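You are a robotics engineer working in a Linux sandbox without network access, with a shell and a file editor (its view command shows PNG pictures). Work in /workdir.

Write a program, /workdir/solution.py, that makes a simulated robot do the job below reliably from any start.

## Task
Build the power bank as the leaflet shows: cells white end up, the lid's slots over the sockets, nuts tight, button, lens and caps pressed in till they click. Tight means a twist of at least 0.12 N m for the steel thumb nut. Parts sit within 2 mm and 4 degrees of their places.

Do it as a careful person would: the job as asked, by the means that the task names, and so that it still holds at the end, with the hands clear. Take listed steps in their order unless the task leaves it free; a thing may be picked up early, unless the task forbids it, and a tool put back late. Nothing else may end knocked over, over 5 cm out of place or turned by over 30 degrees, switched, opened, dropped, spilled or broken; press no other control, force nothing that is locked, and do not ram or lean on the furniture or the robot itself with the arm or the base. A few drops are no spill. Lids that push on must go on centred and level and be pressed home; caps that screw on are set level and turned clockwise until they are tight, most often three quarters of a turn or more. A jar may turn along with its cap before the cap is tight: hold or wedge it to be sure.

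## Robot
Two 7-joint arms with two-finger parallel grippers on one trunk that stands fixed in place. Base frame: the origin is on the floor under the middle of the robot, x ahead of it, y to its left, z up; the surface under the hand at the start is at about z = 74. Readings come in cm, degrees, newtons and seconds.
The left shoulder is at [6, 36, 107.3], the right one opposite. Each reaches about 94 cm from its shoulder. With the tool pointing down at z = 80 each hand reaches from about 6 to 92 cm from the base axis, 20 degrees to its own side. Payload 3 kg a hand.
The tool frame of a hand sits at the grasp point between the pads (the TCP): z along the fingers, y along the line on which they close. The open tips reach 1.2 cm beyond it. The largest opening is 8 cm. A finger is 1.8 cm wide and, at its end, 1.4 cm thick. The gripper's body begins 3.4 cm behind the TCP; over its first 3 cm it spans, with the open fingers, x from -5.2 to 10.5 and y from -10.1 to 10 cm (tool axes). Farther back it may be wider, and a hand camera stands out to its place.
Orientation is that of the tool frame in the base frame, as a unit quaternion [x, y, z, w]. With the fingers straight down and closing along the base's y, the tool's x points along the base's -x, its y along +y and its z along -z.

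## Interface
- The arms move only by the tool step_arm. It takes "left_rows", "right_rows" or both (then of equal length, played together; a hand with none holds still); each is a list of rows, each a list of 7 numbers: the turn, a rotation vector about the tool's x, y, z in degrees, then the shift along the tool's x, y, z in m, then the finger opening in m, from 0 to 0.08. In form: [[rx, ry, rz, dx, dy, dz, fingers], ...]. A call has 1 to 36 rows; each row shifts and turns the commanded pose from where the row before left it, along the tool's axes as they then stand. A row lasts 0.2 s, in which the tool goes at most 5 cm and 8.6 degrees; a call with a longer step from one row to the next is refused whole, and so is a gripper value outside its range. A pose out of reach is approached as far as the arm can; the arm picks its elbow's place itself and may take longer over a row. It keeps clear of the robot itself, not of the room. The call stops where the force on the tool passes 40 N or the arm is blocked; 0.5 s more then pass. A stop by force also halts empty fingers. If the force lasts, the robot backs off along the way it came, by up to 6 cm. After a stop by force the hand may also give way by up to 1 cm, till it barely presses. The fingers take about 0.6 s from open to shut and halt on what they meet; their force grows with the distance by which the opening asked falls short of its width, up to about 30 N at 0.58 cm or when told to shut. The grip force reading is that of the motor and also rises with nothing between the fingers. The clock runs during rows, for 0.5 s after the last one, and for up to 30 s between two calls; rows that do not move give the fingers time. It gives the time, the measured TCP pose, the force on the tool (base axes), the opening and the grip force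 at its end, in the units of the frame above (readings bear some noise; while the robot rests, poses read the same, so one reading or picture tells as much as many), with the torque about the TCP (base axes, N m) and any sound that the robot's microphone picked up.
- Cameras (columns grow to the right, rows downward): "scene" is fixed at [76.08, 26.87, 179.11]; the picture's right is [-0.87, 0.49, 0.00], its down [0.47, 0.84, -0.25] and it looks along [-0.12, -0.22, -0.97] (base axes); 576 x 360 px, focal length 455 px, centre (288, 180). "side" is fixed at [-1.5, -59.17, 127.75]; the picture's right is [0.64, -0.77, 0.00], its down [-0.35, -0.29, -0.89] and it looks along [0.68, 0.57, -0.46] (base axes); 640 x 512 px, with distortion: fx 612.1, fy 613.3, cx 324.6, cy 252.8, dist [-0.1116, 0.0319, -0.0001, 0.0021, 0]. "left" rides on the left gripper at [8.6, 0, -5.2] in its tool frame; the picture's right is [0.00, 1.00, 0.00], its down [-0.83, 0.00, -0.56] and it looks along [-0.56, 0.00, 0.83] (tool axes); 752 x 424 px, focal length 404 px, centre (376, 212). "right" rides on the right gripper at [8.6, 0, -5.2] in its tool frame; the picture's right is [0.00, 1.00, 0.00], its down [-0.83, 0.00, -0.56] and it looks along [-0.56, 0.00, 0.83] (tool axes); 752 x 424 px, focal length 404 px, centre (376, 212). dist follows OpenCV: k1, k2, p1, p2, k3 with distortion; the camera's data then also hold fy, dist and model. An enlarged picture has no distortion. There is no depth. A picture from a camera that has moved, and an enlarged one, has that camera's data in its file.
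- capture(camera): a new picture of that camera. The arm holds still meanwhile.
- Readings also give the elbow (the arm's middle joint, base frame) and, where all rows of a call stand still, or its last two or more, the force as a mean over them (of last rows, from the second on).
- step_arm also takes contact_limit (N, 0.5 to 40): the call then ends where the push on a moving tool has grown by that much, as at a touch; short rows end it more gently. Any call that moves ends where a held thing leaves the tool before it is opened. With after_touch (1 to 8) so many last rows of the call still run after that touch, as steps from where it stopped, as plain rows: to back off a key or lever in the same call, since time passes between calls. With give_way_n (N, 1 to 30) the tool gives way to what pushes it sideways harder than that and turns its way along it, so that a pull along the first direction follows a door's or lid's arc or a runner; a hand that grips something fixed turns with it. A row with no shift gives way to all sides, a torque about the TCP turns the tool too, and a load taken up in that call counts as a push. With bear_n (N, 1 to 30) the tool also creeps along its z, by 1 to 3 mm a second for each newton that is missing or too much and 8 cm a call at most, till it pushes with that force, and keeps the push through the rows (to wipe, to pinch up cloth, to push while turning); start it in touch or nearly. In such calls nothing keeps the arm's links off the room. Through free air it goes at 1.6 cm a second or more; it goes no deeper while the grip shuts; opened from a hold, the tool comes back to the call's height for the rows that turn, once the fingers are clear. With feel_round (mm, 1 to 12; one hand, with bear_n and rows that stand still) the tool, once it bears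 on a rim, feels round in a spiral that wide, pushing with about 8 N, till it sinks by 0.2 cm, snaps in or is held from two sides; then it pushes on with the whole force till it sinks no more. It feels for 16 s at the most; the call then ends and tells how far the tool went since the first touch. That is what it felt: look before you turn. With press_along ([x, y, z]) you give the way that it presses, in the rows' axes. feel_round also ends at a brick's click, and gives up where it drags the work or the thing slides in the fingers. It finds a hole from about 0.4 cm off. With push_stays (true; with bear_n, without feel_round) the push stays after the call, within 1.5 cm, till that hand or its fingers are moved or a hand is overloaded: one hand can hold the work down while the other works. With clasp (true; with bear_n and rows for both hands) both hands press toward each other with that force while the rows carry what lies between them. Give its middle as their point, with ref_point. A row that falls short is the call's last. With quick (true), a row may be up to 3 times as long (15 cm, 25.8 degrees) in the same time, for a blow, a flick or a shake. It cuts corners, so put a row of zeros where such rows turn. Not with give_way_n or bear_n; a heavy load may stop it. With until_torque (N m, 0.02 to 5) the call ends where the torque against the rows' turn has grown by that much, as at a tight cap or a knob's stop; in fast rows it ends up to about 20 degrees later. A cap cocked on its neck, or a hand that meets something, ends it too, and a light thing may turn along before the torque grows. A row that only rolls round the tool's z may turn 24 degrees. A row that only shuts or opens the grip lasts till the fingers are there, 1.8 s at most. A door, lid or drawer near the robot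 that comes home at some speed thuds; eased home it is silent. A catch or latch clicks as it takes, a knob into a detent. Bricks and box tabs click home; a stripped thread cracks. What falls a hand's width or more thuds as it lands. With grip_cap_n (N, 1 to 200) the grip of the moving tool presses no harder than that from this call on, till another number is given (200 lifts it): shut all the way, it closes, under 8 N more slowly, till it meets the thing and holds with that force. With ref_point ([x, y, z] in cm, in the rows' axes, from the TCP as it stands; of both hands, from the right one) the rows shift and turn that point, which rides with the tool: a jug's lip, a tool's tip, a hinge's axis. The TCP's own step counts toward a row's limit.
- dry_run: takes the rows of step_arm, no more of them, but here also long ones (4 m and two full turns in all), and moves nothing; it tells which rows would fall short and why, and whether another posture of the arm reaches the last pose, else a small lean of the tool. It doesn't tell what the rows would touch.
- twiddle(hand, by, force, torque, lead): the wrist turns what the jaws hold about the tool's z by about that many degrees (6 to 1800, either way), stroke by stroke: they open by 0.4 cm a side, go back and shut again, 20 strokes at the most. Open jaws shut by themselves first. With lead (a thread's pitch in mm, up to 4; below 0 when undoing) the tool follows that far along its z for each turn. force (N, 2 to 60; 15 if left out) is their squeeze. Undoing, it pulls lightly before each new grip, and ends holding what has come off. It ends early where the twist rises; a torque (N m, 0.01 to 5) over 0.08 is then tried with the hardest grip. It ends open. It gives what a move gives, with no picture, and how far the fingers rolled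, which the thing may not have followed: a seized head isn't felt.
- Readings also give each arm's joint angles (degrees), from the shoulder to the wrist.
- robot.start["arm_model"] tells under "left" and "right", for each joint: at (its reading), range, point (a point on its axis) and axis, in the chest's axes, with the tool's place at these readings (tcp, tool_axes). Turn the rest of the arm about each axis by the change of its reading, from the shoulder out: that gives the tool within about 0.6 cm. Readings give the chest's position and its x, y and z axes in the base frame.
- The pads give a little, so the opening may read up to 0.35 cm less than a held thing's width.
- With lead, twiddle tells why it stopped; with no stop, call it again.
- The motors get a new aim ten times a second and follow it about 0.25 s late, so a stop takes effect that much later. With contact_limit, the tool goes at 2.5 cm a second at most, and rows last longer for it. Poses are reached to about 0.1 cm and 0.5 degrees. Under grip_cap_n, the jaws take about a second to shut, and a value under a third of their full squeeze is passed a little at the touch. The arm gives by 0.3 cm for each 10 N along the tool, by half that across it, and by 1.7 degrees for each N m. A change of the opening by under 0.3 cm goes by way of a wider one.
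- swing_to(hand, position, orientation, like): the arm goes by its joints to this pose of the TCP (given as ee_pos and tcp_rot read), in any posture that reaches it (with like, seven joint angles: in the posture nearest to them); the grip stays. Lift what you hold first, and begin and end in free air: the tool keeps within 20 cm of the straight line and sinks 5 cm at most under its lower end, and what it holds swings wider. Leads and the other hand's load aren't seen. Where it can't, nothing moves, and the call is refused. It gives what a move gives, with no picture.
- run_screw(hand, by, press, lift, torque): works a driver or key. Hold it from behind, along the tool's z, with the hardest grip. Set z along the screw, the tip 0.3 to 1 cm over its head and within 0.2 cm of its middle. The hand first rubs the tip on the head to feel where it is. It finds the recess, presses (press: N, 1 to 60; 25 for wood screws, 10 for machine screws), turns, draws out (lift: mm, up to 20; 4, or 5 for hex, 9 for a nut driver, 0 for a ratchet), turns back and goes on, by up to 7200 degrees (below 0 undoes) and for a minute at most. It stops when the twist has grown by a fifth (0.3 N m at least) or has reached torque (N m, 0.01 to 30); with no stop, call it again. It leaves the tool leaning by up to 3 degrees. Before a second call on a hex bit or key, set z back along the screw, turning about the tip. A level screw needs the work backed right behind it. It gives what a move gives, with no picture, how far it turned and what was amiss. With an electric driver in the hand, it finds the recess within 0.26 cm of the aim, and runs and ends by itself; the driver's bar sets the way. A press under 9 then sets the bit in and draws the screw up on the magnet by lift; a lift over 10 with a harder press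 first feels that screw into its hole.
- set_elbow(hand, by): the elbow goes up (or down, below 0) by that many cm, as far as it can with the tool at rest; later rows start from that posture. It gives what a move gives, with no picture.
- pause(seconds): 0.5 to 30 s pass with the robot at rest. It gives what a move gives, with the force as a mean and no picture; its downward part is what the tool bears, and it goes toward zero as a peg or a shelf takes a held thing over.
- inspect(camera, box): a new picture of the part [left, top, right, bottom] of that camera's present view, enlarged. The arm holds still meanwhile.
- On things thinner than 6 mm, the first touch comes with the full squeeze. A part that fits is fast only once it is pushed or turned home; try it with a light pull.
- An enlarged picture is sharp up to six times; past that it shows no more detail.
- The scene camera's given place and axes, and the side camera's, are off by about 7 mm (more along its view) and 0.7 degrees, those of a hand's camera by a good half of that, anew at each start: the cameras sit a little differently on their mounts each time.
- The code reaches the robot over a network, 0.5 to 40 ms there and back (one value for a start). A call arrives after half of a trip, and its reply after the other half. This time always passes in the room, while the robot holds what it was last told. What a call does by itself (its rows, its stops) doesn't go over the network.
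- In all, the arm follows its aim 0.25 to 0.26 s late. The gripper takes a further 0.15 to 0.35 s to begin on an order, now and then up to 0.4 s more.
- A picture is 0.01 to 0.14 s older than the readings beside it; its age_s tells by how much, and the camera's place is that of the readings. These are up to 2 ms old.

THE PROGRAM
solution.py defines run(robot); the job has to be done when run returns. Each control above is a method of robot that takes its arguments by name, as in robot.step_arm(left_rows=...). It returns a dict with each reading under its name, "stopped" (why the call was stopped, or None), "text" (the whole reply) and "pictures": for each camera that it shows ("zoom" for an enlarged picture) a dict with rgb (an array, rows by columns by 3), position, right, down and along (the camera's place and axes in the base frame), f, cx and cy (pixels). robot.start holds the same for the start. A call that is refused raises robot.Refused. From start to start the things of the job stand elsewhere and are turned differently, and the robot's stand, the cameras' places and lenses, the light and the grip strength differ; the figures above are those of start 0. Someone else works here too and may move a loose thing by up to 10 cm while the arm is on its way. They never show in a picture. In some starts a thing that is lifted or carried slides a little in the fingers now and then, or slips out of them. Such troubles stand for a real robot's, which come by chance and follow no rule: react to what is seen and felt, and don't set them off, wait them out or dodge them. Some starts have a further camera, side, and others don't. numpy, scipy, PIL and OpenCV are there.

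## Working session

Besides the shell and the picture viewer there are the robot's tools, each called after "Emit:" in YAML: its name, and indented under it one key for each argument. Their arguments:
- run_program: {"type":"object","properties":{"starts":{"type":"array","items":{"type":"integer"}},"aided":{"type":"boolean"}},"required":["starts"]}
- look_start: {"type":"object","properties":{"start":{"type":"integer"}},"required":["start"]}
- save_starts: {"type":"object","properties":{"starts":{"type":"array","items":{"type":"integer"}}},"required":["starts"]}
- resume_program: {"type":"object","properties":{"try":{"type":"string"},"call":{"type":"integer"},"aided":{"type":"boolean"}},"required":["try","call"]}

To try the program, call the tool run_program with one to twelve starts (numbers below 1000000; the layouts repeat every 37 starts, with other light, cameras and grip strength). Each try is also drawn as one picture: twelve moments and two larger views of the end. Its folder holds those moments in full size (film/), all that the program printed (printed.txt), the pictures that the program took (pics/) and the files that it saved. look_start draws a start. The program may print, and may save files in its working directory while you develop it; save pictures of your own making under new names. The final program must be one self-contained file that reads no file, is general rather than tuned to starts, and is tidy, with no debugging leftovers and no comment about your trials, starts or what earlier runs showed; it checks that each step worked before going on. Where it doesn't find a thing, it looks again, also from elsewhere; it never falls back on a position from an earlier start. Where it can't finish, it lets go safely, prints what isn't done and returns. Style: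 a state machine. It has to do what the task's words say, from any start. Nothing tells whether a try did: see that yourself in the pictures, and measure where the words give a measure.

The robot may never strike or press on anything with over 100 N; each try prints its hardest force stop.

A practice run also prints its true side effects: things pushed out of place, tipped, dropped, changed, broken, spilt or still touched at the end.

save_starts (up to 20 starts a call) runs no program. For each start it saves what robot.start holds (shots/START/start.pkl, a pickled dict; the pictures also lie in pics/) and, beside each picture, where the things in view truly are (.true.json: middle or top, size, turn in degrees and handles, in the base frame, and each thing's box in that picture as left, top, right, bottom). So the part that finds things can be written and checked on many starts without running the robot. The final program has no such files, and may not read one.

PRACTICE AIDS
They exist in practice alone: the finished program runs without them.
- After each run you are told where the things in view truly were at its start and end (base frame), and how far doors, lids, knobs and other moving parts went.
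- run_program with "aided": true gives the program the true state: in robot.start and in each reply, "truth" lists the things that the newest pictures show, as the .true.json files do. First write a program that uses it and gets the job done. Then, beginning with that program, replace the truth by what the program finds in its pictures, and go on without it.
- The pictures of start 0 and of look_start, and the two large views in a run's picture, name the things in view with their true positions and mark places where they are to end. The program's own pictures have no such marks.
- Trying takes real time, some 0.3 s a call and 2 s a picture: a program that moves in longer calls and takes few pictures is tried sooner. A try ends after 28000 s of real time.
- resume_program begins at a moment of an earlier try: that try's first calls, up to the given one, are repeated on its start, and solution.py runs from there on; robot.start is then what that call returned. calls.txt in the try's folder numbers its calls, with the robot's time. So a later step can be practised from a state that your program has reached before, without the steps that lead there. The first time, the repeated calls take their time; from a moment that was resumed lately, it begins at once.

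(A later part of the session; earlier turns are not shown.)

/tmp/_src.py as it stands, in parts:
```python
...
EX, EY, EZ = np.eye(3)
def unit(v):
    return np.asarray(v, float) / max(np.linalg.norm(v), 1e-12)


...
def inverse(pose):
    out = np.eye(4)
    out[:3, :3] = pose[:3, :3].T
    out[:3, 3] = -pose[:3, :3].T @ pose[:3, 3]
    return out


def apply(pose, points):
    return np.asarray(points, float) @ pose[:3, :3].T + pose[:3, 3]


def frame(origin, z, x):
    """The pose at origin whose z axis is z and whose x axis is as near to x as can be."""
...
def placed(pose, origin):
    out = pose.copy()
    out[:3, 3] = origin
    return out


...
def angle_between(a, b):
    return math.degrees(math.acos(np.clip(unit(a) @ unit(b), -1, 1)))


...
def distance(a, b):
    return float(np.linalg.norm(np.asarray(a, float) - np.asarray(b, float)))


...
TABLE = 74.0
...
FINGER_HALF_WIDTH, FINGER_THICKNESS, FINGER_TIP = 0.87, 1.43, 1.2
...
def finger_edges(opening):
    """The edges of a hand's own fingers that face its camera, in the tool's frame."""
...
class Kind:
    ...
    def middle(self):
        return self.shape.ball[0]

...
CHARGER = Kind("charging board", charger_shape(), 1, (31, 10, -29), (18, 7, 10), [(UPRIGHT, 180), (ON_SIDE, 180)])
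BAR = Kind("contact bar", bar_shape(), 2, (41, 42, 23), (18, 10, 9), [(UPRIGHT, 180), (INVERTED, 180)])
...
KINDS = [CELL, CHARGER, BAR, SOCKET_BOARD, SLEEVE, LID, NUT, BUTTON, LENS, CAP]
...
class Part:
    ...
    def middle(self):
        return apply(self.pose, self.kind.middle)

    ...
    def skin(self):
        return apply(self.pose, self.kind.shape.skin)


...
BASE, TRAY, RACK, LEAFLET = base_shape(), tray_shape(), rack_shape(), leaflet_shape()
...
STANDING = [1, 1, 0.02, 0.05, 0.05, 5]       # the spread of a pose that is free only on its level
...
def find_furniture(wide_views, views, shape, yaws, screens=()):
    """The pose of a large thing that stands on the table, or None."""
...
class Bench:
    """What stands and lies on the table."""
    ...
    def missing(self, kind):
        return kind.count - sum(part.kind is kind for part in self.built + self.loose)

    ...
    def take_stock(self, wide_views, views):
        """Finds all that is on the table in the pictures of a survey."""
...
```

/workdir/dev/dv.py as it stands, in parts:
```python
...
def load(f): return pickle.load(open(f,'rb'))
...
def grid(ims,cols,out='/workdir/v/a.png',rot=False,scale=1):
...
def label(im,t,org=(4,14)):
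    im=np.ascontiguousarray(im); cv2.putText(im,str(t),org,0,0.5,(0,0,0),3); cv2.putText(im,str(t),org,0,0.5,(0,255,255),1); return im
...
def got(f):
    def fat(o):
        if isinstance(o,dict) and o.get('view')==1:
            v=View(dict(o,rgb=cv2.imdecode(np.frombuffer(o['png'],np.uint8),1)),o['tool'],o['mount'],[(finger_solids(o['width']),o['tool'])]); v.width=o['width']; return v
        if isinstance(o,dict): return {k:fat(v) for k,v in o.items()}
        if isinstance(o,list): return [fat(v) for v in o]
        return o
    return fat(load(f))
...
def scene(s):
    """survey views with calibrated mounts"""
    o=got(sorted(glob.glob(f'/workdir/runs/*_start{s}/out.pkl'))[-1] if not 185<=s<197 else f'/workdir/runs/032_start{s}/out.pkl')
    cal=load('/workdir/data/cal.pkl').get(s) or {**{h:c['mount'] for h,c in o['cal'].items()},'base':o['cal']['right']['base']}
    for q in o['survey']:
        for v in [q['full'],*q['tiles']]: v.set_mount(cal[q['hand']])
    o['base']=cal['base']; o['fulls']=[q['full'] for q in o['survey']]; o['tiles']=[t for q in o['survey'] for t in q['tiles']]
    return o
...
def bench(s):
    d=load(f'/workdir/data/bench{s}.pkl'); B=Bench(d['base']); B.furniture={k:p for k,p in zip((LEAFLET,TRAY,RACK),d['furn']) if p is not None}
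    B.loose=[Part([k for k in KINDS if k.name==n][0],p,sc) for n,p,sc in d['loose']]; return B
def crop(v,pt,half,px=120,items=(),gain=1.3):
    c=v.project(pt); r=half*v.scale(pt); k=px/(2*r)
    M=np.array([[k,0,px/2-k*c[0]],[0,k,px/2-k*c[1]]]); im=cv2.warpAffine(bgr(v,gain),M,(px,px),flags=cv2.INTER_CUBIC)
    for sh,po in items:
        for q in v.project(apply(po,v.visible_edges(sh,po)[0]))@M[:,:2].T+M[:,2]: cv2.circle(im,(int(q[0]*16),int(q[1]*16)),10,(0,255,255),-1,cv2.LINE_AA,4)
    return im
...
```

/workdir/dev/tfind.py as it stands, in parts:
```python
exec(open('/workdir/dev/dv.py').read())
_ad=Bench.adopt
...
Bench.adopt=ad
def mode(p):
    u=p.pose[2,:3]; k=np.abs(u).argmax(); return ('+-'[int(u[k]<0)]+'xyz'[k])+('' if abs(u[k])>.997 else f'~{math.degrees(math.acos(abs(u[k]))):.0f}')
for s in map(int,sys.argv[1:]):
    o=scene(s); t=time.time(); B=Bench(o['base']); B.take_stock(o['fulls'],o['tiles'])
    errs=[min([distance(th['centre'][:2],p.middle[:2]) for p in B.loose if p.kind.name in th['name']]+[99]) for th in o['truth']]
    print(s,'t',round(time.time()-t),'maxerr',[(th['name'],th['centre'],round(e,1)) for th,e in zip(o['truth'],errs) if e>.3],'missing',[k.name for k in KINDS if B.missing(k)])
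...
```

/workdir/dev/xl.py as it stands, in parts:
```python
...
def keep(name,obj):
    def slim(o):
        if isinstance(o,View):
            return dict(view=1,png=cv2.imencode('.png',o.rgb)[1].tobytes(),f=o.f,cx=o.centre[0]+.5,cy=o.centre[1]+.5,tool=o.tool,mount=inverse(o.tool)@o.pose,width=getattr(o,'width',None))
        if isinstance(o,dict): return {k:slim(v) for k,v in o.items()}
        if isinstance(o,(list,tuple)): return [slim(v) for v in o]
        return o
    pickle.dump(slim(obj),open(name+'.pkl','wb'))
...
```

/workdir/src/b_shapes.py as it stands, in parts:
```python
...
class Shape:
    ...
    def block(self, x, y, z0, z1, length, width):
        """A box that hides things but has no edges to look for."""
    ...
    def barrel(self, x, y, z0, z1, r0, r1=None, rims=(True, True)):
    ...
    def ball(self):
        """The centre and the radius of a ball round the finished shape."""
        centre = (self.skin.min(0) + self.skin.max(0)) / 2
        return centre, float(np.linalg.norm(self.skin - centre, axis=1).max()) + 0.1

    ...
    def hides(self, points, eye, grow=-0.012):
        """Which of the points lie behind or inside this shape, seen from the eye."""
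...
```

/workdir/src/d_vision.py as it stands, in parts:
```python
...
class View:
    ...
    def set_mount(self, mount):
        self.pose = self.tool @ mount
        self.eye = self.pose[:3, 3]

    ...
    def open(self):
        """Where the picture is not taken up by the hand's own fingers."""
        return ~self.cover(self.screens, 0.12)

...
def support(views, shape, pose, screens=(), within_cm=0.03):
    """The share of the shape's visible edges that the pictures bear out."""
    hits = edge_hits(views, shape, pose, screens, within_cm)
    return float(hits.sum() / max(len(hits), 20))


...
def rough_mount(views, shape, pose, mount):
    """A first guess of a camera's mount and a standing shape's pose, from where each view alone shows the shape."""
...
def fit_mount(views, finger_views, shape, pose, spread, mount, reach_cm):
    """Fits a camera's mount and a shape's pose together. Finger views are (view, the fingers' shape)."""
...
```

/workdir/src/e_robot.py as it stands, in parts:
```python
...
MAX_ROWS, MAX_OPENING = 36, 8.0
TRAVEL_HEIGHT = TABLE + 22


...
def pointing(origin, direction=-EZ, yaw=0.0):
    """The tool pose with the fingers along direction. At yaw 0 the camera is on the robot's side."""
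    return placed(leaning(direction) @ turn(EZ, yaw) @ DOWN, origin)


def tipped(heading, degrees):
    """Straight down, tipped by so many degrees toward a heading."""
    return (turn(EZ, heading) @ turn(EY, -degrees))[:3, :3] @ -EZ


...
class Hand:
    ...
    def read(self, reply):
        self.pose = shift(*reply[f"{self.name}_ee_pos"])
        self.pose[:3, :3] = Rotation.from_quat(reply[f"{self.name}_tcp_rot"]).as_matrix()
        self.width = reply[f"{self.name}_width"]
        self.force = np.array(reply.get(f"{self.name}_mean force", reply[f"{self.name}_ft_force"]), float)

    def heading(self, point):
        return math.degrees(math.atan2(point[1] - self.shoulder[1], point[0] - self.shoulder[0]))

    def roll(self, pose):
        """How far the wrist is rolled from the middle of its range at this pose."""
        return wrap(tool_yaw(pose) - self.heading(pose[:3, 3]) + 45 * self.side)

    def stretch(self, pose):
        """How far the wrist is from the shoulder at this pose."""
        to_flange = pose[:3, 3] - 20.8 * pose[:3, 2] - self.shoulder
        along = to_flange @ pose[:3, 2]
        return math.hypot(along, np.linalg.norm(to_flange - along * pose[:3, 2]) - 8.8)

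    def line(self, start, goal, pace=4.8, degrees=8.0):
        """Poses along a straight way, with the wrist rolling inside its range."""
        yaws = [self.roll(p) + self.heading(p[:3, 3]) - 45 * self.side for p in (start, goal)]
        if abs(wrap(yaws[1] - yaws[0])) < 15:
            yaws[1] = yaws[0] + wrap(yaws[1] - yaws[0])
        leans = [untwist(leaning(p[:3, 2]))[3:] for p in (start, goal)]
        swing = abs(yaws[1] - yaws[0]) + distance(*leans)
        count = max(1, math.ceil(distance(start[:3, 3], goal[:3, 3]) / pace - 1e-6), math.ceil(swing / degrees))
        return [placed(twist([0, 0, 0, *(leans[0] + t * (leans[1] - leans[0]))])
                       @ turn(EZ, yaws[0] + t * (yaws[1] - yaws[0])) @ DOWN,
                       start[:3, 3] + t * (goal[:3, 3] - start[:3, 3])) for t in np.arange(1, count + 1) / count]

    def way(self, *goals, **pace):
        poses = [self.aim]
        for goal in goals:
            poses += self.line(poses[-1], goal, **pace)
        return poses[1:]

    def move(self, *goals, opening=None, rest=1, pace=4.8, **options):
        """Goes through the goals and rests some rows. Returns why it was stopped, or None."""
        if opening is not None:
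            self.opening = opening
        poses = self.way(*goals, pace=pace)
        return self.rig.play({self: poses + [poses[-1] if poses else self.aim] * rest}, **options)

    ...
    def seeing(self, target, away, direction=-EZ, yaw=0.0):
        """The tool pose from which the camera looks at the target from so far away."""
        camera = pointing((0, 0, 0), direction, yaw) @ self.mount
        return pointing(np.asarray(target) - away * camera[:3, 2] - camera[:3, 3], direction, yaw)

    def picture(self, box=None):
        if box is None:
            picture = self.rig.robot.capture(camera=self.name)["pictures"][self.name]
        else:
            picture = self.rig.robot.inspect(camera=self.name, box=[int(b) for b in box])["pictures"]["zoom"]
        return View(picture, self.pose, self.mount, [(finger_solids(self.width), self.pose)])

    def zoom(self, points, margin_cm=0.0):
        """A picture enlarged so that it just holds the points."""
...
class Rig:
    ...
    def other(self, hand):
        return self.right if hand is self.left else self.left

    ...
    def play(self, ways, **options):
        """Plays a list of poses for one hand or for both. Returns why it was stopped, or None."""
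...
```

```bash
cd /workdir; cat > src/h_room.py <<'E'
# ----------------------------------------------------------------------------------------------
# Room for the hands. Nothing on the table overhangs, so a map of heights tells where a hand fits,
# and a hand that fits can come and go straight from above.
# ----------------------------------------------------------------------------------------------

class Relief:
    def __init__(self, things, centre, radius, pitch):
        self.pitch, self.count = pitch, round(2 * radius / pitch)
        self.corner = np.asarray(centre[:2], float) - radius
        heights = np.zeros((self.count, self.count), np.float32)
        for shape, pose in things:
            if distance(apply(pose, shape.ball[0])[:2], centre[:2]) < 1.5 * radius + shape.ball[1]:
                for solid, corners in zip(shape.solids, shape.corners):
                    self.add(heights, solid, apply(pose, corners), pose)
        self.widened = {0: heights}

    def add(self, heights, solid, corners, pose):
        outline = cv2.convexHull(np.round((corners[:, :2] - self.corner) / self.pitch * 16).astype(np.int32))
        low = np.clip(outline.min((0, 1)) // 16 - 1, 0, self.count)
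        high = np.clip(outline.max((0, 1)) // 16 + 2, 0, self.count)
        if (high > low).all():
            mask = cv2.fillConvexPoly(np.zeros((high - low)[::-1], np.uint8), outline - np.int32(16 * low), 1, shift=4)
            rows, columns = np.nonzero(mask) + low[::-1, None]
            normals = solid[0] @ pose[:3, :3].T
            up = normals[:, 2] > 0.05
            places = np.c_[columns, rows] * self.pitch + self.corner
            tops = ((solid[1] + normals @ pose[:3, 3])[up] - places @ normals[up, :2].T) / normals[up, 2]
            heights[rows, columns] = np.maximum(heights[rows, columns], np.minimum(tops.min(1), corners[:, 2].max()) - TABLE)

    def intrusion(self, points, margin):
        """How far the points would have to rise to be clear of all that is within the margin of them."""
        cells = round(margin / self.pitch)
        if cells not in self.widened:
            self.widened[cells] = cv2.dilate(self.widened[0],
                                             cv2.getStructuringElement(cv2.MORPH_ELLIPSE, (2 * cells + 1,) * 2))
        index = np.clip((points[..., :2] - self.corner) / self.pitch + 0.5, 0, self.count - 1).astype(int)
        return (self.widened[cells][index[..., 1], index[..., 0]] + TABLE - points[..., 2]).max(-1)


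def table_relief(things):
    return Relief(things, (60, 0), 85, 0.25)


def gripper_shape():
    """The gripper's body, its camera and the wrist, in the tool's frame."""
    shape = Shape().block(0, 0, -10.3, -3.4, 6.6, 20.4).block(-4.2, 0, -9, -4.0, 2.0, 9)
    return shape.block(6.9, 0, -9.5, -3.4, 7.2, 5).barrel(0, 0, -25, -10.3, 5.5)


GRIPPER = gripper_shape()
GRIPPER_POINTS = GRIPPER.skin[np.unique(np.round(GRIPPER.skin / 0.9), axis=0, return_index=True)[1]]
WRIST_BALL = 7.0 * np.array([unit(p) for p in itertools.product((-1, 0, 1), (-1, 0, 1), (-1, -0.4, 0)) if any(p)])


def finger_points(opening):
    """Points on both fingers, which widen from their tips, in the tool's frame."""
    square = [(a, b) for a in np.linspace(-1, 1, 7) for b in np.linspace(0, 1, 6)]
    rim = [(a, b) for a, b in square if abs(a) == 1 or b in (0, 1)]
    points = np.array([(a * (FINGER_HALF_WIDTH + 0.045 * up), opening / 2 + b * min(FINGER_THICKNESS + 0.31 * up, 2.65),
                        FINGER_TIP - up) for up in np.arange(0, 4.7, 0.33) for a, b in (rim if up else square)])
    return np.vstack([points, points * [1, -1, 1]])


def body_points(hand, pose):
    """Points on a hand's gripper and wrist at this pose."""
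    return np.vstack([apply(pose, GRIPPER_POINTS), hand.wrist(pose) + WRIST_BALL])


E
python3 - <<'E'
s=open('/workdir/src/e_robot.py').read()
a=s.index('    def stretch('); b=s.index('    def line(')
s=s[:a]+'''    def wrist(self, pose):
        """The middle of the wrist joint at this pose."""
        flange = pose[:3, 3] - 20.8 * pose[:3, 2]
        inward = self.shoulder - flange
        return flange + 8.8 * unit(inward - (inward @ pose[:3, 2]) * pose[:3, 2])

    def stretch(self, pose):
        return distance(self.wrist(pose), self.shoulder)

    def reaches(self, pose):
        return MIN_STRETCH < self.stretch(pose) < MAX_STRETCH and abs(self.roll(pose)) < MAX_ROLL

'''+s[b:]
s=s.replace('TRAVEL_HEIGHT = TABLE + 22\n','MIN_STRETCH, MAX_STRETCH, MAX_ROLL = 22.0, 71.0, 150.0\nTRAVEL_HEIGHT = TABLE + 22\n')
open('/workdir/src/e_robot.py','w').write(s)
E
cat > src/k_job.py <<'E'
# ----------------------------------------------------------------------------------------------
# The job, as a state machine: each state is a method that returns the next one
# ----------------------------------------------------------------------------------------------

SURVEY_STOPS = [(47, 19, -29), (65, 17, -29), (83, 17, -28)]     # x, and y for the left and the right camera
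CALIBRATION_VIEWS = [(175, 80, 27, 5), (90, 56, 27, 0), (0, 56, 28, 11), (0, 35, 32, 0), (-45, 56, 27, 0)]


class Job:
    def __init__(self, robot):
        self.rig = Rig(robot)
        self.bench = None
        self.pictures = []          # of the last survey, as (hand, wide view, enlarged quarters)

    def travel(self, hand, goal, load=None, **options):
        """Goes up, across and down to the goal, high enough for the hand and for the load's points."""
        relief = table_relief(self.bench.things() if self.bench else [])
        own = np.vstack([finger_points(max(hand.opening, options.get("opening", 0)))[::5],
                         np.zeros((0, 3)) if load is None else load])
        start, end = (placed(pose, (*pose[:2, 3], TABLE)) for pose in (hand.aim, goal))
        height = TABLE
        for pose in [start, *hand.line(start, end, pace=3, degrees=15)]:
            points = np.vstack([body_points(hand, pose), apply(pose, own)])
            height = max(height, TABLE + 2 + relief.intrusion(points, 2), 2 * TABLE + 12.5 - points[:, 2].min())
        return hand.move(*(placed(pose, (*pose[:2, 3], max(height, pose[2, 3]))) for pose in (hand.aim, goal)), goal,
                         **options)

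    def park(self, hand):
        home = pointing((42, 40 * hand.side, 108))
        if distance(hand.aim[:3, 3], home[:3, 3]) > 1:
            self.travel(hand, home)

    def survey(self, aside=(0, 0)):
        self.pictures = []
        for x, *ys in SURVEY_STOPS:
            ways = {}
            for hand, y in zip(self.rig.hands, ys):
                hand.opening = MAX_OPENING
                goal = hand.seeing((x + aside[0], y + aside[1], TABLE), 46, tipped(0, 34.3), 180)
                ways[hand] = hand.way(placed(hand.aim, (*hand.aim[:2, 3], max(hand.aim[2, 3], 110))), goal) + [goal] * 2
            self.rig.play(ways)
            for hand in self.rig.hands:
                size = hand.picture_size
                corners = [size * (a, b) for a in (0, 0.44) for b in (0, 0.44)]
                self.pictures.append((hand, hand.picture(), [hand.picture(np.r_[c, c + 0.56 * size]) for c in corners]))

    def calibrate(self, hand, base):
        views = []
        for azimuth, elevation, away, aside in CALIBRATION_VIEWS:
            yaw = -hand.side * azimuth
            direction = tipped(yaw if elevation < 56 else yaw + 180, abs(56 - elevation))
            hand.move(hand.seeing(apply(base, (0, 0, 3)) + aside * hand.side * EY, away, direction, yaw), rest=2, opening=4)
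            views.append(hand.zoom(apply(base, BASE.skin), 1.0))
        fingers = [(hand.picture(np.tile(hand.picture_size, 2) * (0.266, 0.533, 0.734, 1)), finger_edges(hand.width))]
        base, mount = rough_mount(views, BASE, base, hand.mount)
        base, hand.mount = fit_mount(views, fingers, BASE, base, STANDING, mount, 0.2)
        return base, support(views, BASE, base)

    def viewpoints(self, part):
        """A hand and two poses from which its camera sees a part well, from different sides."""
        things = self.bench.things(but=part)
        relief, points = table_relief(things), part.skin[::1 + len(part.skin) // 40]
        options = []
        for hand, lean, yaw in itertools.product(self.rig.hands, (0, 15, 30), range(0, 360, 30)):
            pose = hand.seeing(part.middle, 24 + 0.2 * lean, tipped(hand.heading(part.middle), lean), yaw)
            pose[2, 3] = max(pose[2, 3], TABLE + 14)
            if hand.reaches(pose) and relief.intrusion(body_points(hand, pose), 2) < -2:
                eye = (pose @ hand.mount)[:3, 3]
                hidden = np.any([shape.hides(apply(inverse(at), points), apply(inverse(at), eye), 0.2)
                                 for shape, at in things if apply(at, shape.skin)[:, 2].max() > points[:, 2].min() + 0.3],
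                                axis=0)
                steep = angle_between(eye - part.middle, EZ)
                options.append((hidden.mean() + 0.004 * abs(steep - 36) + 0.003 * hand.stretch(pose)
                                + 0.0005 * abs(hand.roll(pose)), hand, pose, eye))
        _, hand, first, eye = min(options, key=lambda option: option[0])
        second = min((option for option in options if option[1] is hand), key=lambda option: option[0] + 0.02 * abs(
            angle_between(option[3] - part.middle, eye - part.middle) - 47))[2]
        return hand, [first, second]

    def close_views(self, part):
        hand, poses = self.viewpoints(part)
        self.park(self.rig.other(hand))
        views = []
        for pose in poses:
            self.travel(hand, pose, rest=2)
            views.append(hand.zoom(part.skin, 1.2))
        return views
E
cat > dev/e22.py <<'E'
def run(robot):
    J=Job(robot); rig=J.rig; out=dict(cal={},truth=robot.start.get('truth'))
    J.survey(); out['survey']=[dict(hand=h.name,full=w,tiles=t) for h,w,t in J.pictures]
    wide=[w for _,w,_ in J.pictures]; tiles=[v for _,_,t in J.pictures for v in t]
    B=find_furniture(wide,wide,BASE,range(-180,0,10)); msg=[]
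    for h in rig.hands:
        J.park(rig.other(h)); P,s=J.calibrate(h,B); out['cal'][h.name]=dict(mount=h.mount,base=P); msg+=[P[:2,3].round(2),round(s,2)]
    for h,w,t in J.pictures:
        for v in[w,*t]: v.set_mount(h.mount)
    J.bench=Bench(P); J.bench.take_stock(wide,tiles); out['close']=[]
    for p in sorted(J.bench.loose,key=lambda p:p.middle[1]):
        if p.kind.small or p.kind in(BAR,CHARGER):
            out['close'].append(dict(kind=p.kind.name,pose=p.pose,views=J.close_views(p)))
            if rig.reply['stopped']: msg.append(rig.reply['stopped'])
    print(*msg,[k.name for k in KINDS if J.bench.missing(k)]); keep('out',out)
E
dev/mk dev/e22.py
```

```text
1290 solution.py
```

Emit:
run_program:
  starts: [191,199,200,202,205,207]
  aided: true

```text
start 191: the program ran to its end; ended at 164 s after 94 calls; force stops 0; side effects: none; picture: runs/033_start191/film.png
truly, at the start (base frame, cm): lithium cell middle [54.2, 39.9, 77.2], turned 47.0 degrees; lithium cell middle [50.9, 20.4, 77.2], turned -127.0 degrees; lithium cell middle [60.6, 25.8, 77.6], turned 4.0 degrees; lithium cell middle [54.2, 11.4, 77.2], turned 11.0 degrees; lithium cell middle [65.4, 34.6, 77.6], turned 98.0 degrees; lithium cell middle [70.8, 34.1, 77.2], turned 61.0 degrees; lithium cell middle [65.4, 25.8, 77.6], turned -168.0 degrees; lithium cell middle [63.4, 6.0, 77.2], turned 120.0 degrees; upright charging board middle [76.2, -12.0, 77.4], turned -90.0 degrees; contact bar middle [71.4, -4.0, 74.6], turned -173.0 degrees; contact bar middle [43.7, -24.1, 74.4], turned -102.0 degrees; socket board middle [67.5, -12.0, 76.7], turned -90.0 degrees; aluminium sleeve middle [78.1, 19.2, 77.9], turned 54.0 degrees; power bank lid middle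 [74.5, -26.0, 76.5], turned -90.0 degrees; steel thumb nut middle [58.7, 9.3, 74.6], turned -35.0 degrees; steel thumb nut middle [50.0, -8.6, 74.6], turned -23.0 degrees
truly, at the end (base frame, cm): lithium cell middle [54.2, 39.9, 77.2], turned 47.0 degrees; lithium cell middle [50.9, 20.4, 77.2], turned -127.0 degrees; lithium cell middle [60.6, 25.8, 77.6], turned 4.0 degrees; lithium cell middle [54.2, 11.4, 77.2], turned 11.0 degrees; lithium cell middle [65.4, 34.6, 77.6], turned 98.0 degrees; lithium cell middle [70.8, 34.1, 77.2], turned 61.0 degrees; lithium cell middle [65.4, 25.8, 77.6], turned -168.0 degrees; lithium cell middle [63.4, 6.0, 77.2], turned 120.0 degrees; upright charging board middle [76.2, -12.0, 77.4], turned -90.0 degrees; contact bar middle [71.4, -4.0, 74.6], turned -173.0 degrees; contact bar middle [43.7, -24.1, 74.4], turned -102.0 degrees; socket board middle [67.5, -12.0, 76.7], turned -90.0 degrees; aluminium sleeve middle [78.1, 19.2, 77.9], turned 54.0 degrees; power bank lid middle [74.5, -26.0, 76.5], turned -90.0 degrees; steel thumb nut middle [58.7, 9.3, 74.6], turned -35.0 degrees; steel thumb nut middle [50.0, -8.6, 74.6], turned -23.0 degrees
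[69.01  5.  ] 0.79 [69.    4.98] 0.82 []

start 199: the program ran to its end; ended at 162 s after 93 calls; force stops 0; side effects: none; picture: runs/033_start199/film.png
truly, at the start (base frame, cm): lithium cell middle [59.4, 20.2, 77.2], turned -134.0 degrees; lithium cell middle [64.4, 17.7, 77.6], turned -18.0 degrees; lithium cell middle [66.2, 13.7, 77.6], turned 29.0 degrees; lithium cell middle [68.1, 9.7, 77.6], turned 76.0 degrees; lithium cell middle [84.8, 20.4, 77.2], turned -138.0 degrees; lithium cell middle [68.7, 19.8, 77.6], turned 170.0 degrees; lithium cell middle [70.6, 15.8, 77.6], turned -143.0 degrees; lithium cell middle [84.9, -10.4, 77.2], turned -27.0 degrees; upright charging board middle [81.2, -27.0, 77.4], turned -90.0 degrees; contact bar middle [66.3, -58.5, 74.4], turned -177.0 degrees; contact bar middle [58.4, -26.7, 75.3], turned 149.0 degrees; socket board middle [72.5, -27.0, 76.7], turned -90.0 degrees; aluminium sleeve middle [61.2, -5.1, 77.9], turned -27.0 degrees; power bank lid middle [79.5, -41.0, 76.5], turned -90.0 degrees; steel thumb nut middle [52.3, -38.2, 74.6], turned 10.0 degrees; steel thumb nut middle [86.4, -21.4, 74.6], turned 99.0 degrees
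truly, at the end (base frame, cm): lithium cell middle [59.4, 20.2, 77.2], turned -134.0 degrees; lithium cell middle [64.4, 17.7, 77.6], turned -18.0 degrees; lithium cell middle [66.2, 13.7, 77.6], turned 29.0 degrees; lithium cell middle [68.1, 9.7, 77.6], turned 76.0 degrees; lithium cell middle [84.8, 20.4, 77.2], turned -138.0 degrees; lithium cell middle [68.7, 19.8, 77.6], turned 170.0 degrees; lithium cell middle [70.6, 15.8, 77.6], turned -143.0 degrees; lithium cell middle [84.9, -10.4, 77.2], turned -27.0 degrees; upright charging board middle [81.2, -27.0, 77.4], turned -90.0 degrees; contact bar middle [66.3, -58.5, 74.4], turned -177.0 degrees; contact bar middle [58.4, -26.7, 75.3], turned 149.0 degrees; socket board middle [72.5, -27.0, 76.7], turned -90.0 degrees; aluminium sleeve middle [61.2, -5.1, 77.9], turned -27.0 degrees; power bank lid middle [79.5, -41.0, 76.5], turned -90.0 degrees; steel thumb nut middle [52.3, -38.2, 74.6], turned 10.0 degrees; steel thumb nut middle [86.4, -21.4, 74.6], turned 99.0 degrees
[ 74.   -10.01] 0.8 [ 73.99 -10.  ] 0.8 []

start 200: the program ran to its end; ended at 175 s after 93 calls; force stops 0; side effects: none; picture: runs/033_start200/film.png
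truly, at the start (base frame, cm): lithium cell middle [61.5, 18.0, 77.2], turned 99.0 degrees; lithium cell middle [69.8, 14.1, 77.6], turned -54.0 degrees; lithium cell middle [69.0, 9.8, 77.6], turned -7.0 degrees; lithium cell middle [68.2, 5.5, 77.6], turned 40.0 degrees; lithium cell middle [82.5, 21.3, 77.2], turned 111.0 degrees; lithium cell middle [74.6, 13.2, 77.6], turned 134.0 degrees; lithium cell middle [73.8, 8.9, 77.6], turned -179.0 degrees; lithium cell middle [84.2, 0.7, 77.2], turned -144.0 degrees; upright charging board middle [86.2, -27.0, 77.4], turned -90.0 degrees; contact bar middle [66.0, -20.8, 75.5], turned -59.0 degrees; contact bar middle [61.5, -47.7, 74.4], turned 35.0 degrees; socket board middle [77.5, -27.0, 76.7], turned -90.0 degrees; aluminium sleeve middle [86.0, 11.4, 77.9], turned -131.0 degrees; power bank lid middle [84.5, -41.0, 76.5], turned -90.0 degrees; steel thumb nut middle [55.7, -21.3, 74.6], turned -179.0 degrees; steel thumb nut middle [64.8, -38.0, 74.6], turned -3.0 degrees
truly, at the end (base frame, cm): lithium cell middle [61.5, 18.0, 77.2], turned 99.0 degrees; lithium cell middle [69.8, 14.1, 77.6], turned -54.0 degrees; lithium cell middle [69.0, 9.8, 77.6], turned -7.0 degrees; lithium cell middle [68.2, 5.5, 77.6], turned 40.0 degrees; lithium cell middle [82.5, 21.3, 77.2], turned 111.0 degrees; lithium cell middle [74.6, 13.2, 77.6], turned 134.0 degrees; lithium cell middle [73.8, 8.9, 77.6], turned -179.0 degrees; lithium cell middle [84.2, 0.7, 77.2], turned -144.0 degrees; upright charging board middle [86.2, -27.0, 77.4], turned -90.0 degrees; contact bar middle [66.0, -20.8, 75.5], turned -59.0 degrees; contact bar middle [61.5, -47.7, 74.4], turned 35.0 degrees; socket board middle [77.5,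 -27.0, 76.7], turned -90.0 degrees; aluminium sleeve middle [86.0, 11.4, 77.9], turned -131.0 degrees; power bank lid middle [84.5, -41.0, 76.5], turned -90.0 degrees; steel thumb nut middle [55.7, -21.3, 74.6], turned -179.0 degrees; steel thumb nut middle [64.8, -38.0, 74.6], turned -3.0 degrees
[ 78.99 -10.01] 0.87 [ 79.   -10.02] 0.82 []

start 202: the program ran to its end; ended at 168 s after 93 calls; force stops 0; side effects: none; picture: runs/033_start202/film.png
truly, at the start (base frame, cm): lithium cell middle [70.5, 28.6, 77.2], turned -141.0 degrees; lithium cell middle [59.9, 5.8, 77.2], turned 69.0 degrees; lithium cell middle [65.6, 10.8, 77.6], turned 4.0 degrees; lithium cell middle [65.6, 6.4, 77.6], turned 51.0 degrees; lithium cell middle [80.0, 6.9, 77.2], turned 99.0 degrees; lithium cell middle [86.8, 15.2, 77.2], turned 5.0 degrees; lithium cell middle [70.8, -0.5, 77.2], turned 69.0 degrees; lithium cell middle [84.3, -7.6, 77.2], turned -130.0 degrees; upright charging board middle [81.2, -27.0, 77.4], turned -90.0 degrees; contact bar middle [58.2, -44.5, 75.1], turned -63.0 degrees; contact bar middle [87.6, -24.0, 74.4], turned 97.0 degrees; socket board middle [72.5, -27.0, 76.7], turned -90.0 degrees; aluminium sleeve middle [49.1, -5.6, 77.9], turned 170.0 degrees; power bank lid middle [79.5, -41.0, 76.5], turned -90.0 degrees; steel thumb nut middle [64.5, -27.9, 76.0], turned 95.0 degrees; steel thumb nut middle [53.7, -20.2, 74.6], turned 141.0 degrees
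truly, at the end (base frame, cm): lithium cell middle [70.5, 28.6, 77.2], turned -141.0 degrees; lithium cell middle [59.9, 5.8, 77.2], turned 69.0 degrees; lithium cell middle [65.6, 10.8, 77.6], turned 4.0 degrees; lithium cell middle [65.6, 6.4, 77.6], turned 51.0 degrees; lithium cell middle [80.0, 6.9, 77.2], turned 99.0 degrees; lithium cell middle [86.8, 15.2, 77.2], turned 5.0 degrees; lithium cell middle [70.8, -0.5, 77.2], turned 69.0 degrees; lithium cell middle [84.3, -7.6, 77.2], turned -130.0 degrees; upright charging board middle [81.2, -27.0, 77.4], turned -90.0 degrees; contact bar middle [58.2, -44.5, 75.1], turned -63.0 degrees; contact bar middle [87.6, -24.0, 74.4], turned 97.0 degrees; socket board middle [72.5, -27.0, 76.7], turned -90.0 degrees; aluminium sleeve middle [49.1, -5.6, 77.9], turned 170.0 degrees; power bank lid middle [79.5, -41.0, 76.5], turned -90.0 degrees; steel thumb nut middle [64.5, -27.9, 76.0], turned 95.0 degrees; steel thumb nut middle [53.7, -20.2, 74.6], turned 141.0 degrees
[ 74.01 -10.  ] 0.78 [73.99 -9.98] 0.73 []

start 205: the program ran to its end; ended at 171 s after 94 calls; force stops 0; side effects: none; picture: runs/033_start205/film.png
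truly, at the start (base frame, cm): lithium cell middle [60.0, 23.8, 77.2], turned -166.0 degrees; lithium cell middle [65.6, 15.2, 77.6], turned -43.0 degrees; lithium cell middle [55.0, 6.6, 77.2], turned 46.0 degrees; lithium cell middle [65.6, 6.4, 77.6], turned 51.0 degrees; lithium cell middle [55.0, 25.0, 77.2], turned 76.0 degrees; lithium cell middle [82.9, 17.3, 77.2], turned -132.0 degrees; lithium cell middle [70.4, 10.8, 77.6], turned -168.0 degrees; lithium cell middle [70.4, 6.4, 77.6], turned -121.0 degrees; upright charging board middle [85.6, -29.5, 77.4], turned -96.0 degrees; contact bar middle [68.6, -19.4, 74.4], turned 8.0 degrees; contact bar middle [56.7, -40.4, 74.4], turned -131.0 degrees; socket board middle [77.0, -28.5, 76.7], turned -96.0 degrees; aluminium sleeve middle [82.7, 7.1, 77.9], turned 62.0 degrees; power bank lid middle [82.4, -43.2, 76.5], turned -96.0 degrees; steel thumb nut middle [75.9, -54.1, 74.9], turned 39.0 degrees; steel thumb nut middle [71.8, -50.1, 74.8], turned -36.0 degrees
truly, at the end (base frame, cm): lithium cell middle [60.0, 23.8, 77.2], turned -166.0 degrees; lithium cell middle [65.6, 15.2, 77.6], turned -43.0 degrees; lithium cell middle [55.0, 6.6, 77.2], turned 46.0 degrees; lithium cell middle [65.6, 6.4, 77.6], turned 51.0 degrees; lithium cell middle [55.0, 25.0, 77.2], turned 76.0 degrees; lithium cell middle [82.9, 17.3, 77.2], turned -132.0 degrees; lithium cell middle [70.4, 10.8, 77.6], turned -168.0 degrees; lithium cell middle [70.4, 6.4, 77.6], turned -121.0 degrees; upright charging board middle [85.6, -29.5, 77.4], turned -96.0 degrees; contact bar middle [68.6, -19.4, 74.4], turned 8.0 degrees; contact bar middle [56.7, -40.4, 74.4], turned -131.0 degrees; socket board middle [77.0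, -28.5, 76.7], turned -96.0 degrees; aluminium sleeve middle [82.7, 7.1, 77.9], turned 62.0 degrees; power bank lid middle [82.4, -43.2, 76.5], turned -96.0 degrees; steel thumb nut middle [75.9, -54.1, 74.9], turned 39.0 degrees; steel thumb nut middle [71.8, -50.1, 74.8], turned -36.0 degrees
[73.98 -9.99] 0.76 [74.   -9.99] 0.78 ['cell']

start 207: the program ran to its end; ended at 168 s after 94 calls; force stops 0; side effects: none; picture: runs/033_start207/film.png
truly, at the start (base frame, cm): lithium cell middle [50.8, 16.7, 77.2], turned 123.0 degrees; lithium cell middle [52.5, 10.9, 77.2], turned -70.0 degrees; lithium cell middle [60.6, 5.8, 77.6], turned 4.0 degrees; lithium cell middle [60.6, 1.4, 77.6], turned 51.0 degrees; lithium cell middle [79.7, 19.4, 77.2], turned -164.0 degrees; lithium cell middle [76.8, 9.5, 77.2], turned -16.0 degrees; lithium cell middle [65.4, 5.8, 77.6], turned -168.0 degrees; lithium cell middle [77.1, -13.4, 77.2], turned -2.0 degrees; upright charging board middle [76.2, -32.0, 77.4], turned -90.0 degrees; contact bar middle [82.8, -54.6, 74.4], turned 107.0 degrees; contact bar middle [54.8, -25.7, 75.4], turned -60.0 degrees; socket board middle [67.5, -32.0, 76.7], turned -90.0 degrees; aluminium sleeve middle [57.0, -14.6, 77.9], turned 171.0 degrees; power bank lid middle [74.5, -46.0, 76.5], turned -90.0 degrees; steel thumb nut middle [56.1, -6.6, 74.6], turned -55.0 degrees; steel thumb nut middle [45.6, -32.0, 74.6], turned 107.0 degrees
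truly, at the end (base frame, cm): lithium cell middle [50.8, 16.7, 77.2], turned 123.0 degrees; lithium cell middle [52.5, 10.9, 77.2], turned -70.0 degrees; lithium cell middle [60.6, 5.8, 77.6], turned 4.0 degrees; lithium cell middle [60.6, 1.4, 77.6], turned 51.0 degrees; lithium cell middle [79.7, 19.4, 77.2], turned -164.0 degrees; lithium cell middle [76.8, 9.5, 77.2], turned -16.0 degrees; lithium cell middle [65.4, 5.8, 77.6], turned -168.0 degrees; lithium cell middle [77.1, -13.4, 77.2], turned -2.0 degrees; upright charging board middle [76.2, -32.0, 77.4], turned -90.0 degrees; contact bar middle [82.8, -54.6, 74.4], turned 107.0 degrees; contact bar middle [54.8, -25.7, 75.4], turned -60.0 degrees; socket board middle [67.5, -32.0, 76.7], turned -90.0 degrees; aluminium sleeve middle [57.0, -14.6, 77.9], turned 171.0 degrees; power bank lid middle [74.5, -46.0, 76.5], turned -90.0 degrees; steel thumb nut middle [56.1, -6.6, 74.6], turned -55.0 degrees; steel thumb nut middle [45.6, -32.0, 74.6], turned 107.0 degrees
[ 69.01 -15.02] 0.8 [ 69.01 -15.01] 0.73 []
```

```bash
cd /workdir; python3 - <<'E'
s=open('dev/dv.py').read()
s=s.replace("""    o=got(sorted(glob.glob(f'/workdir/runs/*_start{s}/out.pkl'))[-1] if not 185<=s<197 else f'/workdir/runs/032_start{s}/out.pkl')
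    cal=load('/workdir/data/cal.pkl').get(s) or {""","""    f=sorted(glob.glob(f'/workdir/runs/*_start{s}/out.pkl'))[-1]; o=got(f)
    cal='/032_' in f and load('/workdir/data/cal.pkl').get(s) or {""")
s+='''
def mode(p):
    u=p.pose[2,:3]; k=np.abs(u).argmax(); return ('+-'[int(u[k]<0)]+'xyz'[k])+('' if abs(u[k])>.997 else f'~{math.degrees(math.acos(abs(u[k]))):.0f}')
KIND={k.name:k for k in KINDS}
'''
open('dev/dv.py','w').write(s)
E
export OMP_NUM_THREADS=1; (python3 dev/tfind.py 191 199 200 > /tmp/a.txt 2>&1 & python3 dev/tfind.py 202 205 207 > /tmp/b.txt 2>&1; wait); cat /tmp/a.txt /tmp/b.txt
cat > /tmp/t.py <<'E'
exec(open('/workdir/dev/dv.py').read())
ims=[]
for s in (191,199,200,202,205,207):
    o=scene(s)
    for c in o['close']:
        k=KIND[c['kind']]; p=Part(k,c['pose'])
        if k.small: ims+=[label(crop(v,p.middle,1.5,160),f'{s%100} {mode(p)}') for v in c['views']]
grid(ims,12)
E
python3 /tmp/t.py
```

```text
191 t 41 maxerr [] missing []
    min big (np.float64(0.54), 'sleeve') contact bar+z~7:0.85 cap+z:0.98 cap+z:0.90 button-z:0.69 lens+z:0.68 nut+z:0.67 nut+z:0.61
    rej nut@97,-41:0.58 lens@59,9:0.51 nut@50,-30:0.51 lens@50,-9:0.49 nut@82,-26:0.35
199 t 38 maxerr [] missing []
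    min big (np.float64(0.62), 'sleeve') contact bar+z~12:0.91 cap+z:0.94 button-z:0.79 cap+z:0.72 lens-z:0.71 nut+z:0.67 nut+z:0.56
    rej nut@46,-36:0.53 lens@51,-35:0.33 nut@51,-33:0.29 lens@52,-38:0.28 lens@52,-38:0.28
200 t 40 maxerr [] missing []
    min big (np.float64(0.61), 'socket board') charging board+z~5:0.95 contact bar-z~14:0.95 cap+z:0.83 cap+z:0.79 button-z:0.65 nut+z:0.64 lens-z:0.58 nut+z:0.57
    rej nut@25,20:0.54 nut@24,-25:0.54 nut@88,-16:0.50 nut@25,5:0.48 cap@28,-23:0.38
202 t 41 maxerr [('steel thumb nut', [64.5, -27.9, 76.0], 13.2)] missing []
    min big (np.float64(0.43), 'cell') contact bar-z:0.67 contact bar-z~11:0.63 cap+z:0.89 nut+y:0.74 cap+z:0.73 button-z~7:0.65 nut+z:0.58 lens+z:0.53
    rej nut@24,5:0.49 nut@64,-28:0.47 nut@54,-48:0.44 cap@38,55:0.32 cap@26,-22:0.31
205 t 39 maxerr [('lithium cell', [82.9, 17.3, 77.2], 14.0), ('steel thumb nut', [71.8, -50.1, 74.8], 5.7)] missing ['cell']
    min big (np.float64(0.46), 'cell') cap+z:0.95 nut+z:0.77 cap+z:0.70 nut+y:0.67 button-z:0.50 lens-z:0.48
    rej lens@83,17:0.54 nut@72,-50:0.47 nut@62,-6:0.46 lens@85,17:0.44 lens@76,-54:0.37
207 t 38 maxerr [] missing []
    min big (np.float64(0.61), 'cell') contact bar-z~14:0.91 cap+z:0.93 button-z:0.69 nut+z:0.63 nut+z:0.62 lens-z:0.59 cap-z:0.57
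    rej lens@46,-32:0.56 lens@46,-32:0.56 lens@46,-32:0.56 cap@40,63:0.46 nut@32,53:0.45
```

View /workdir/v/a.png

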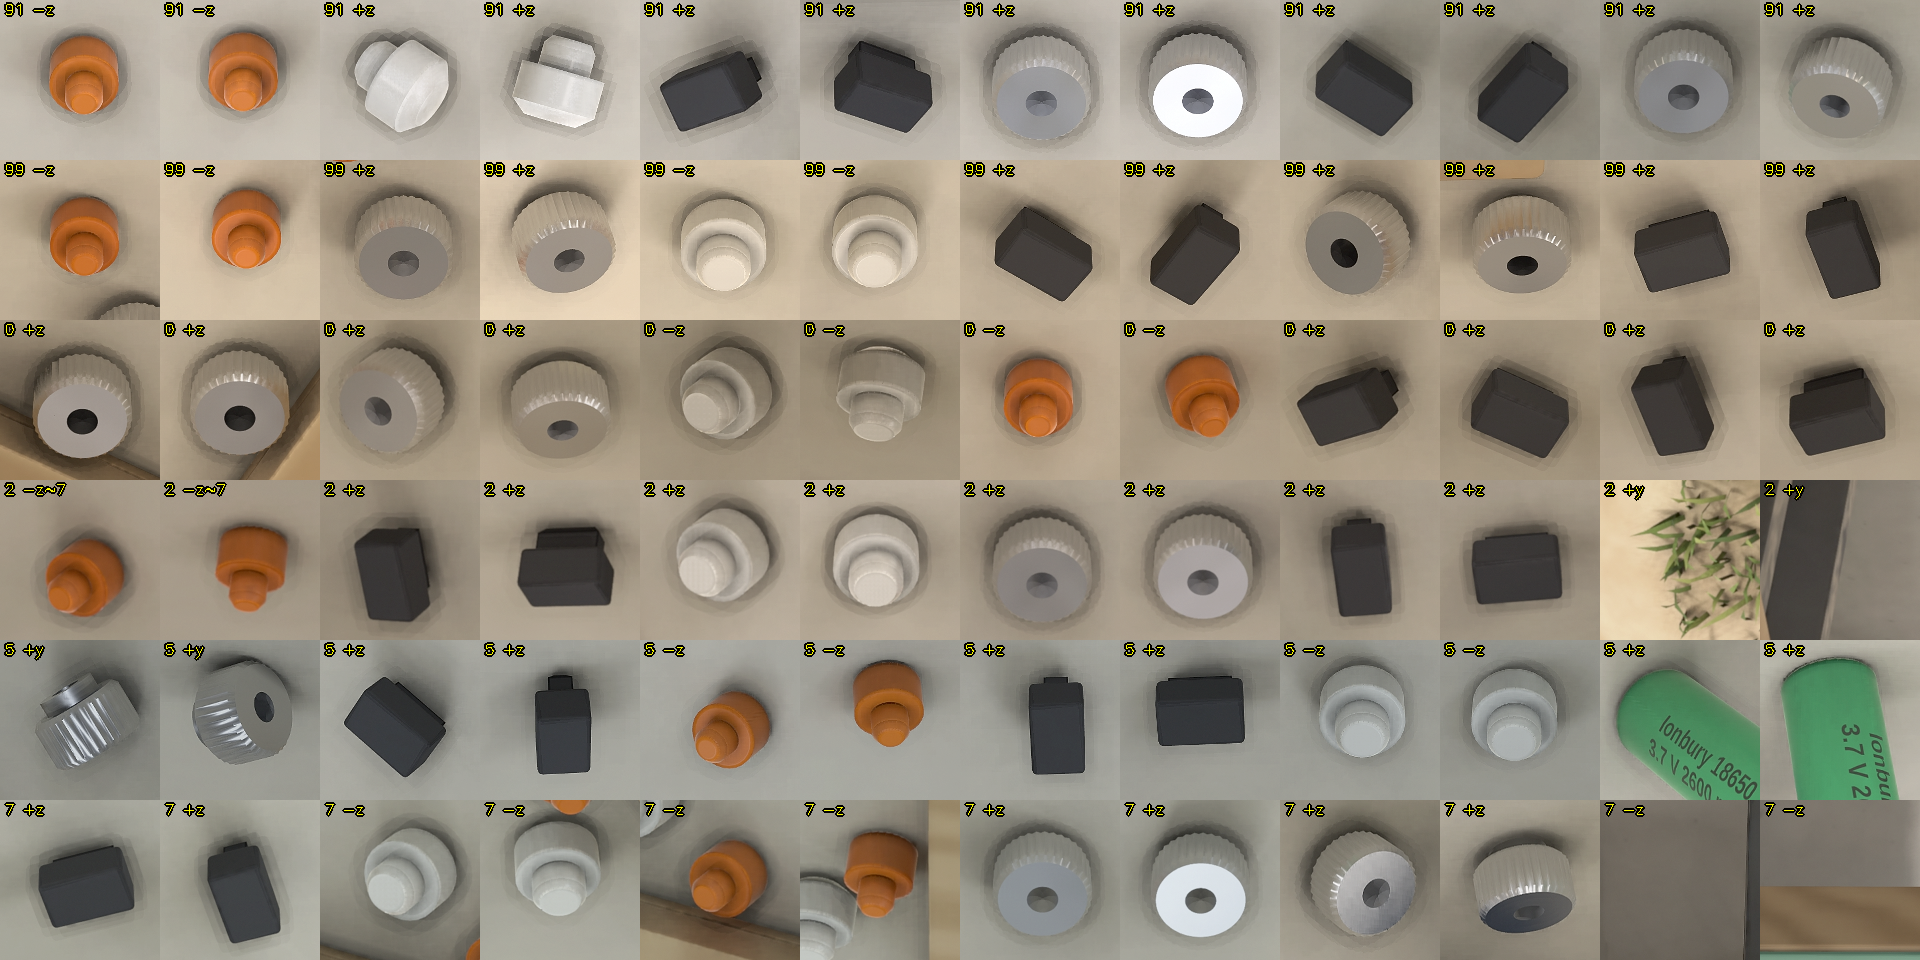

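```bash
cd /workdir; cat > /tmp/t.py <<'E'
exec(open('/workdir/dev/dv.py').read())
ims=[]
for s in (191,199,200,202,205,207):
    o=scene(s)
    for c in o['close']:
        k=KIND[c['kind']]; p=Part(k,c['pose'])
        if k is BAR and ('~' in mode(p) or s in(202,205)) or k is CHARGER and s in(191,205): ims+=[label(crop(v,p.middle,5.5,380),f'{s%100} {mode(p)}') for v in c['views']]
grid(ims[:20],5)
E
python3 /tmp/t.py
```

```text
(no output)
```

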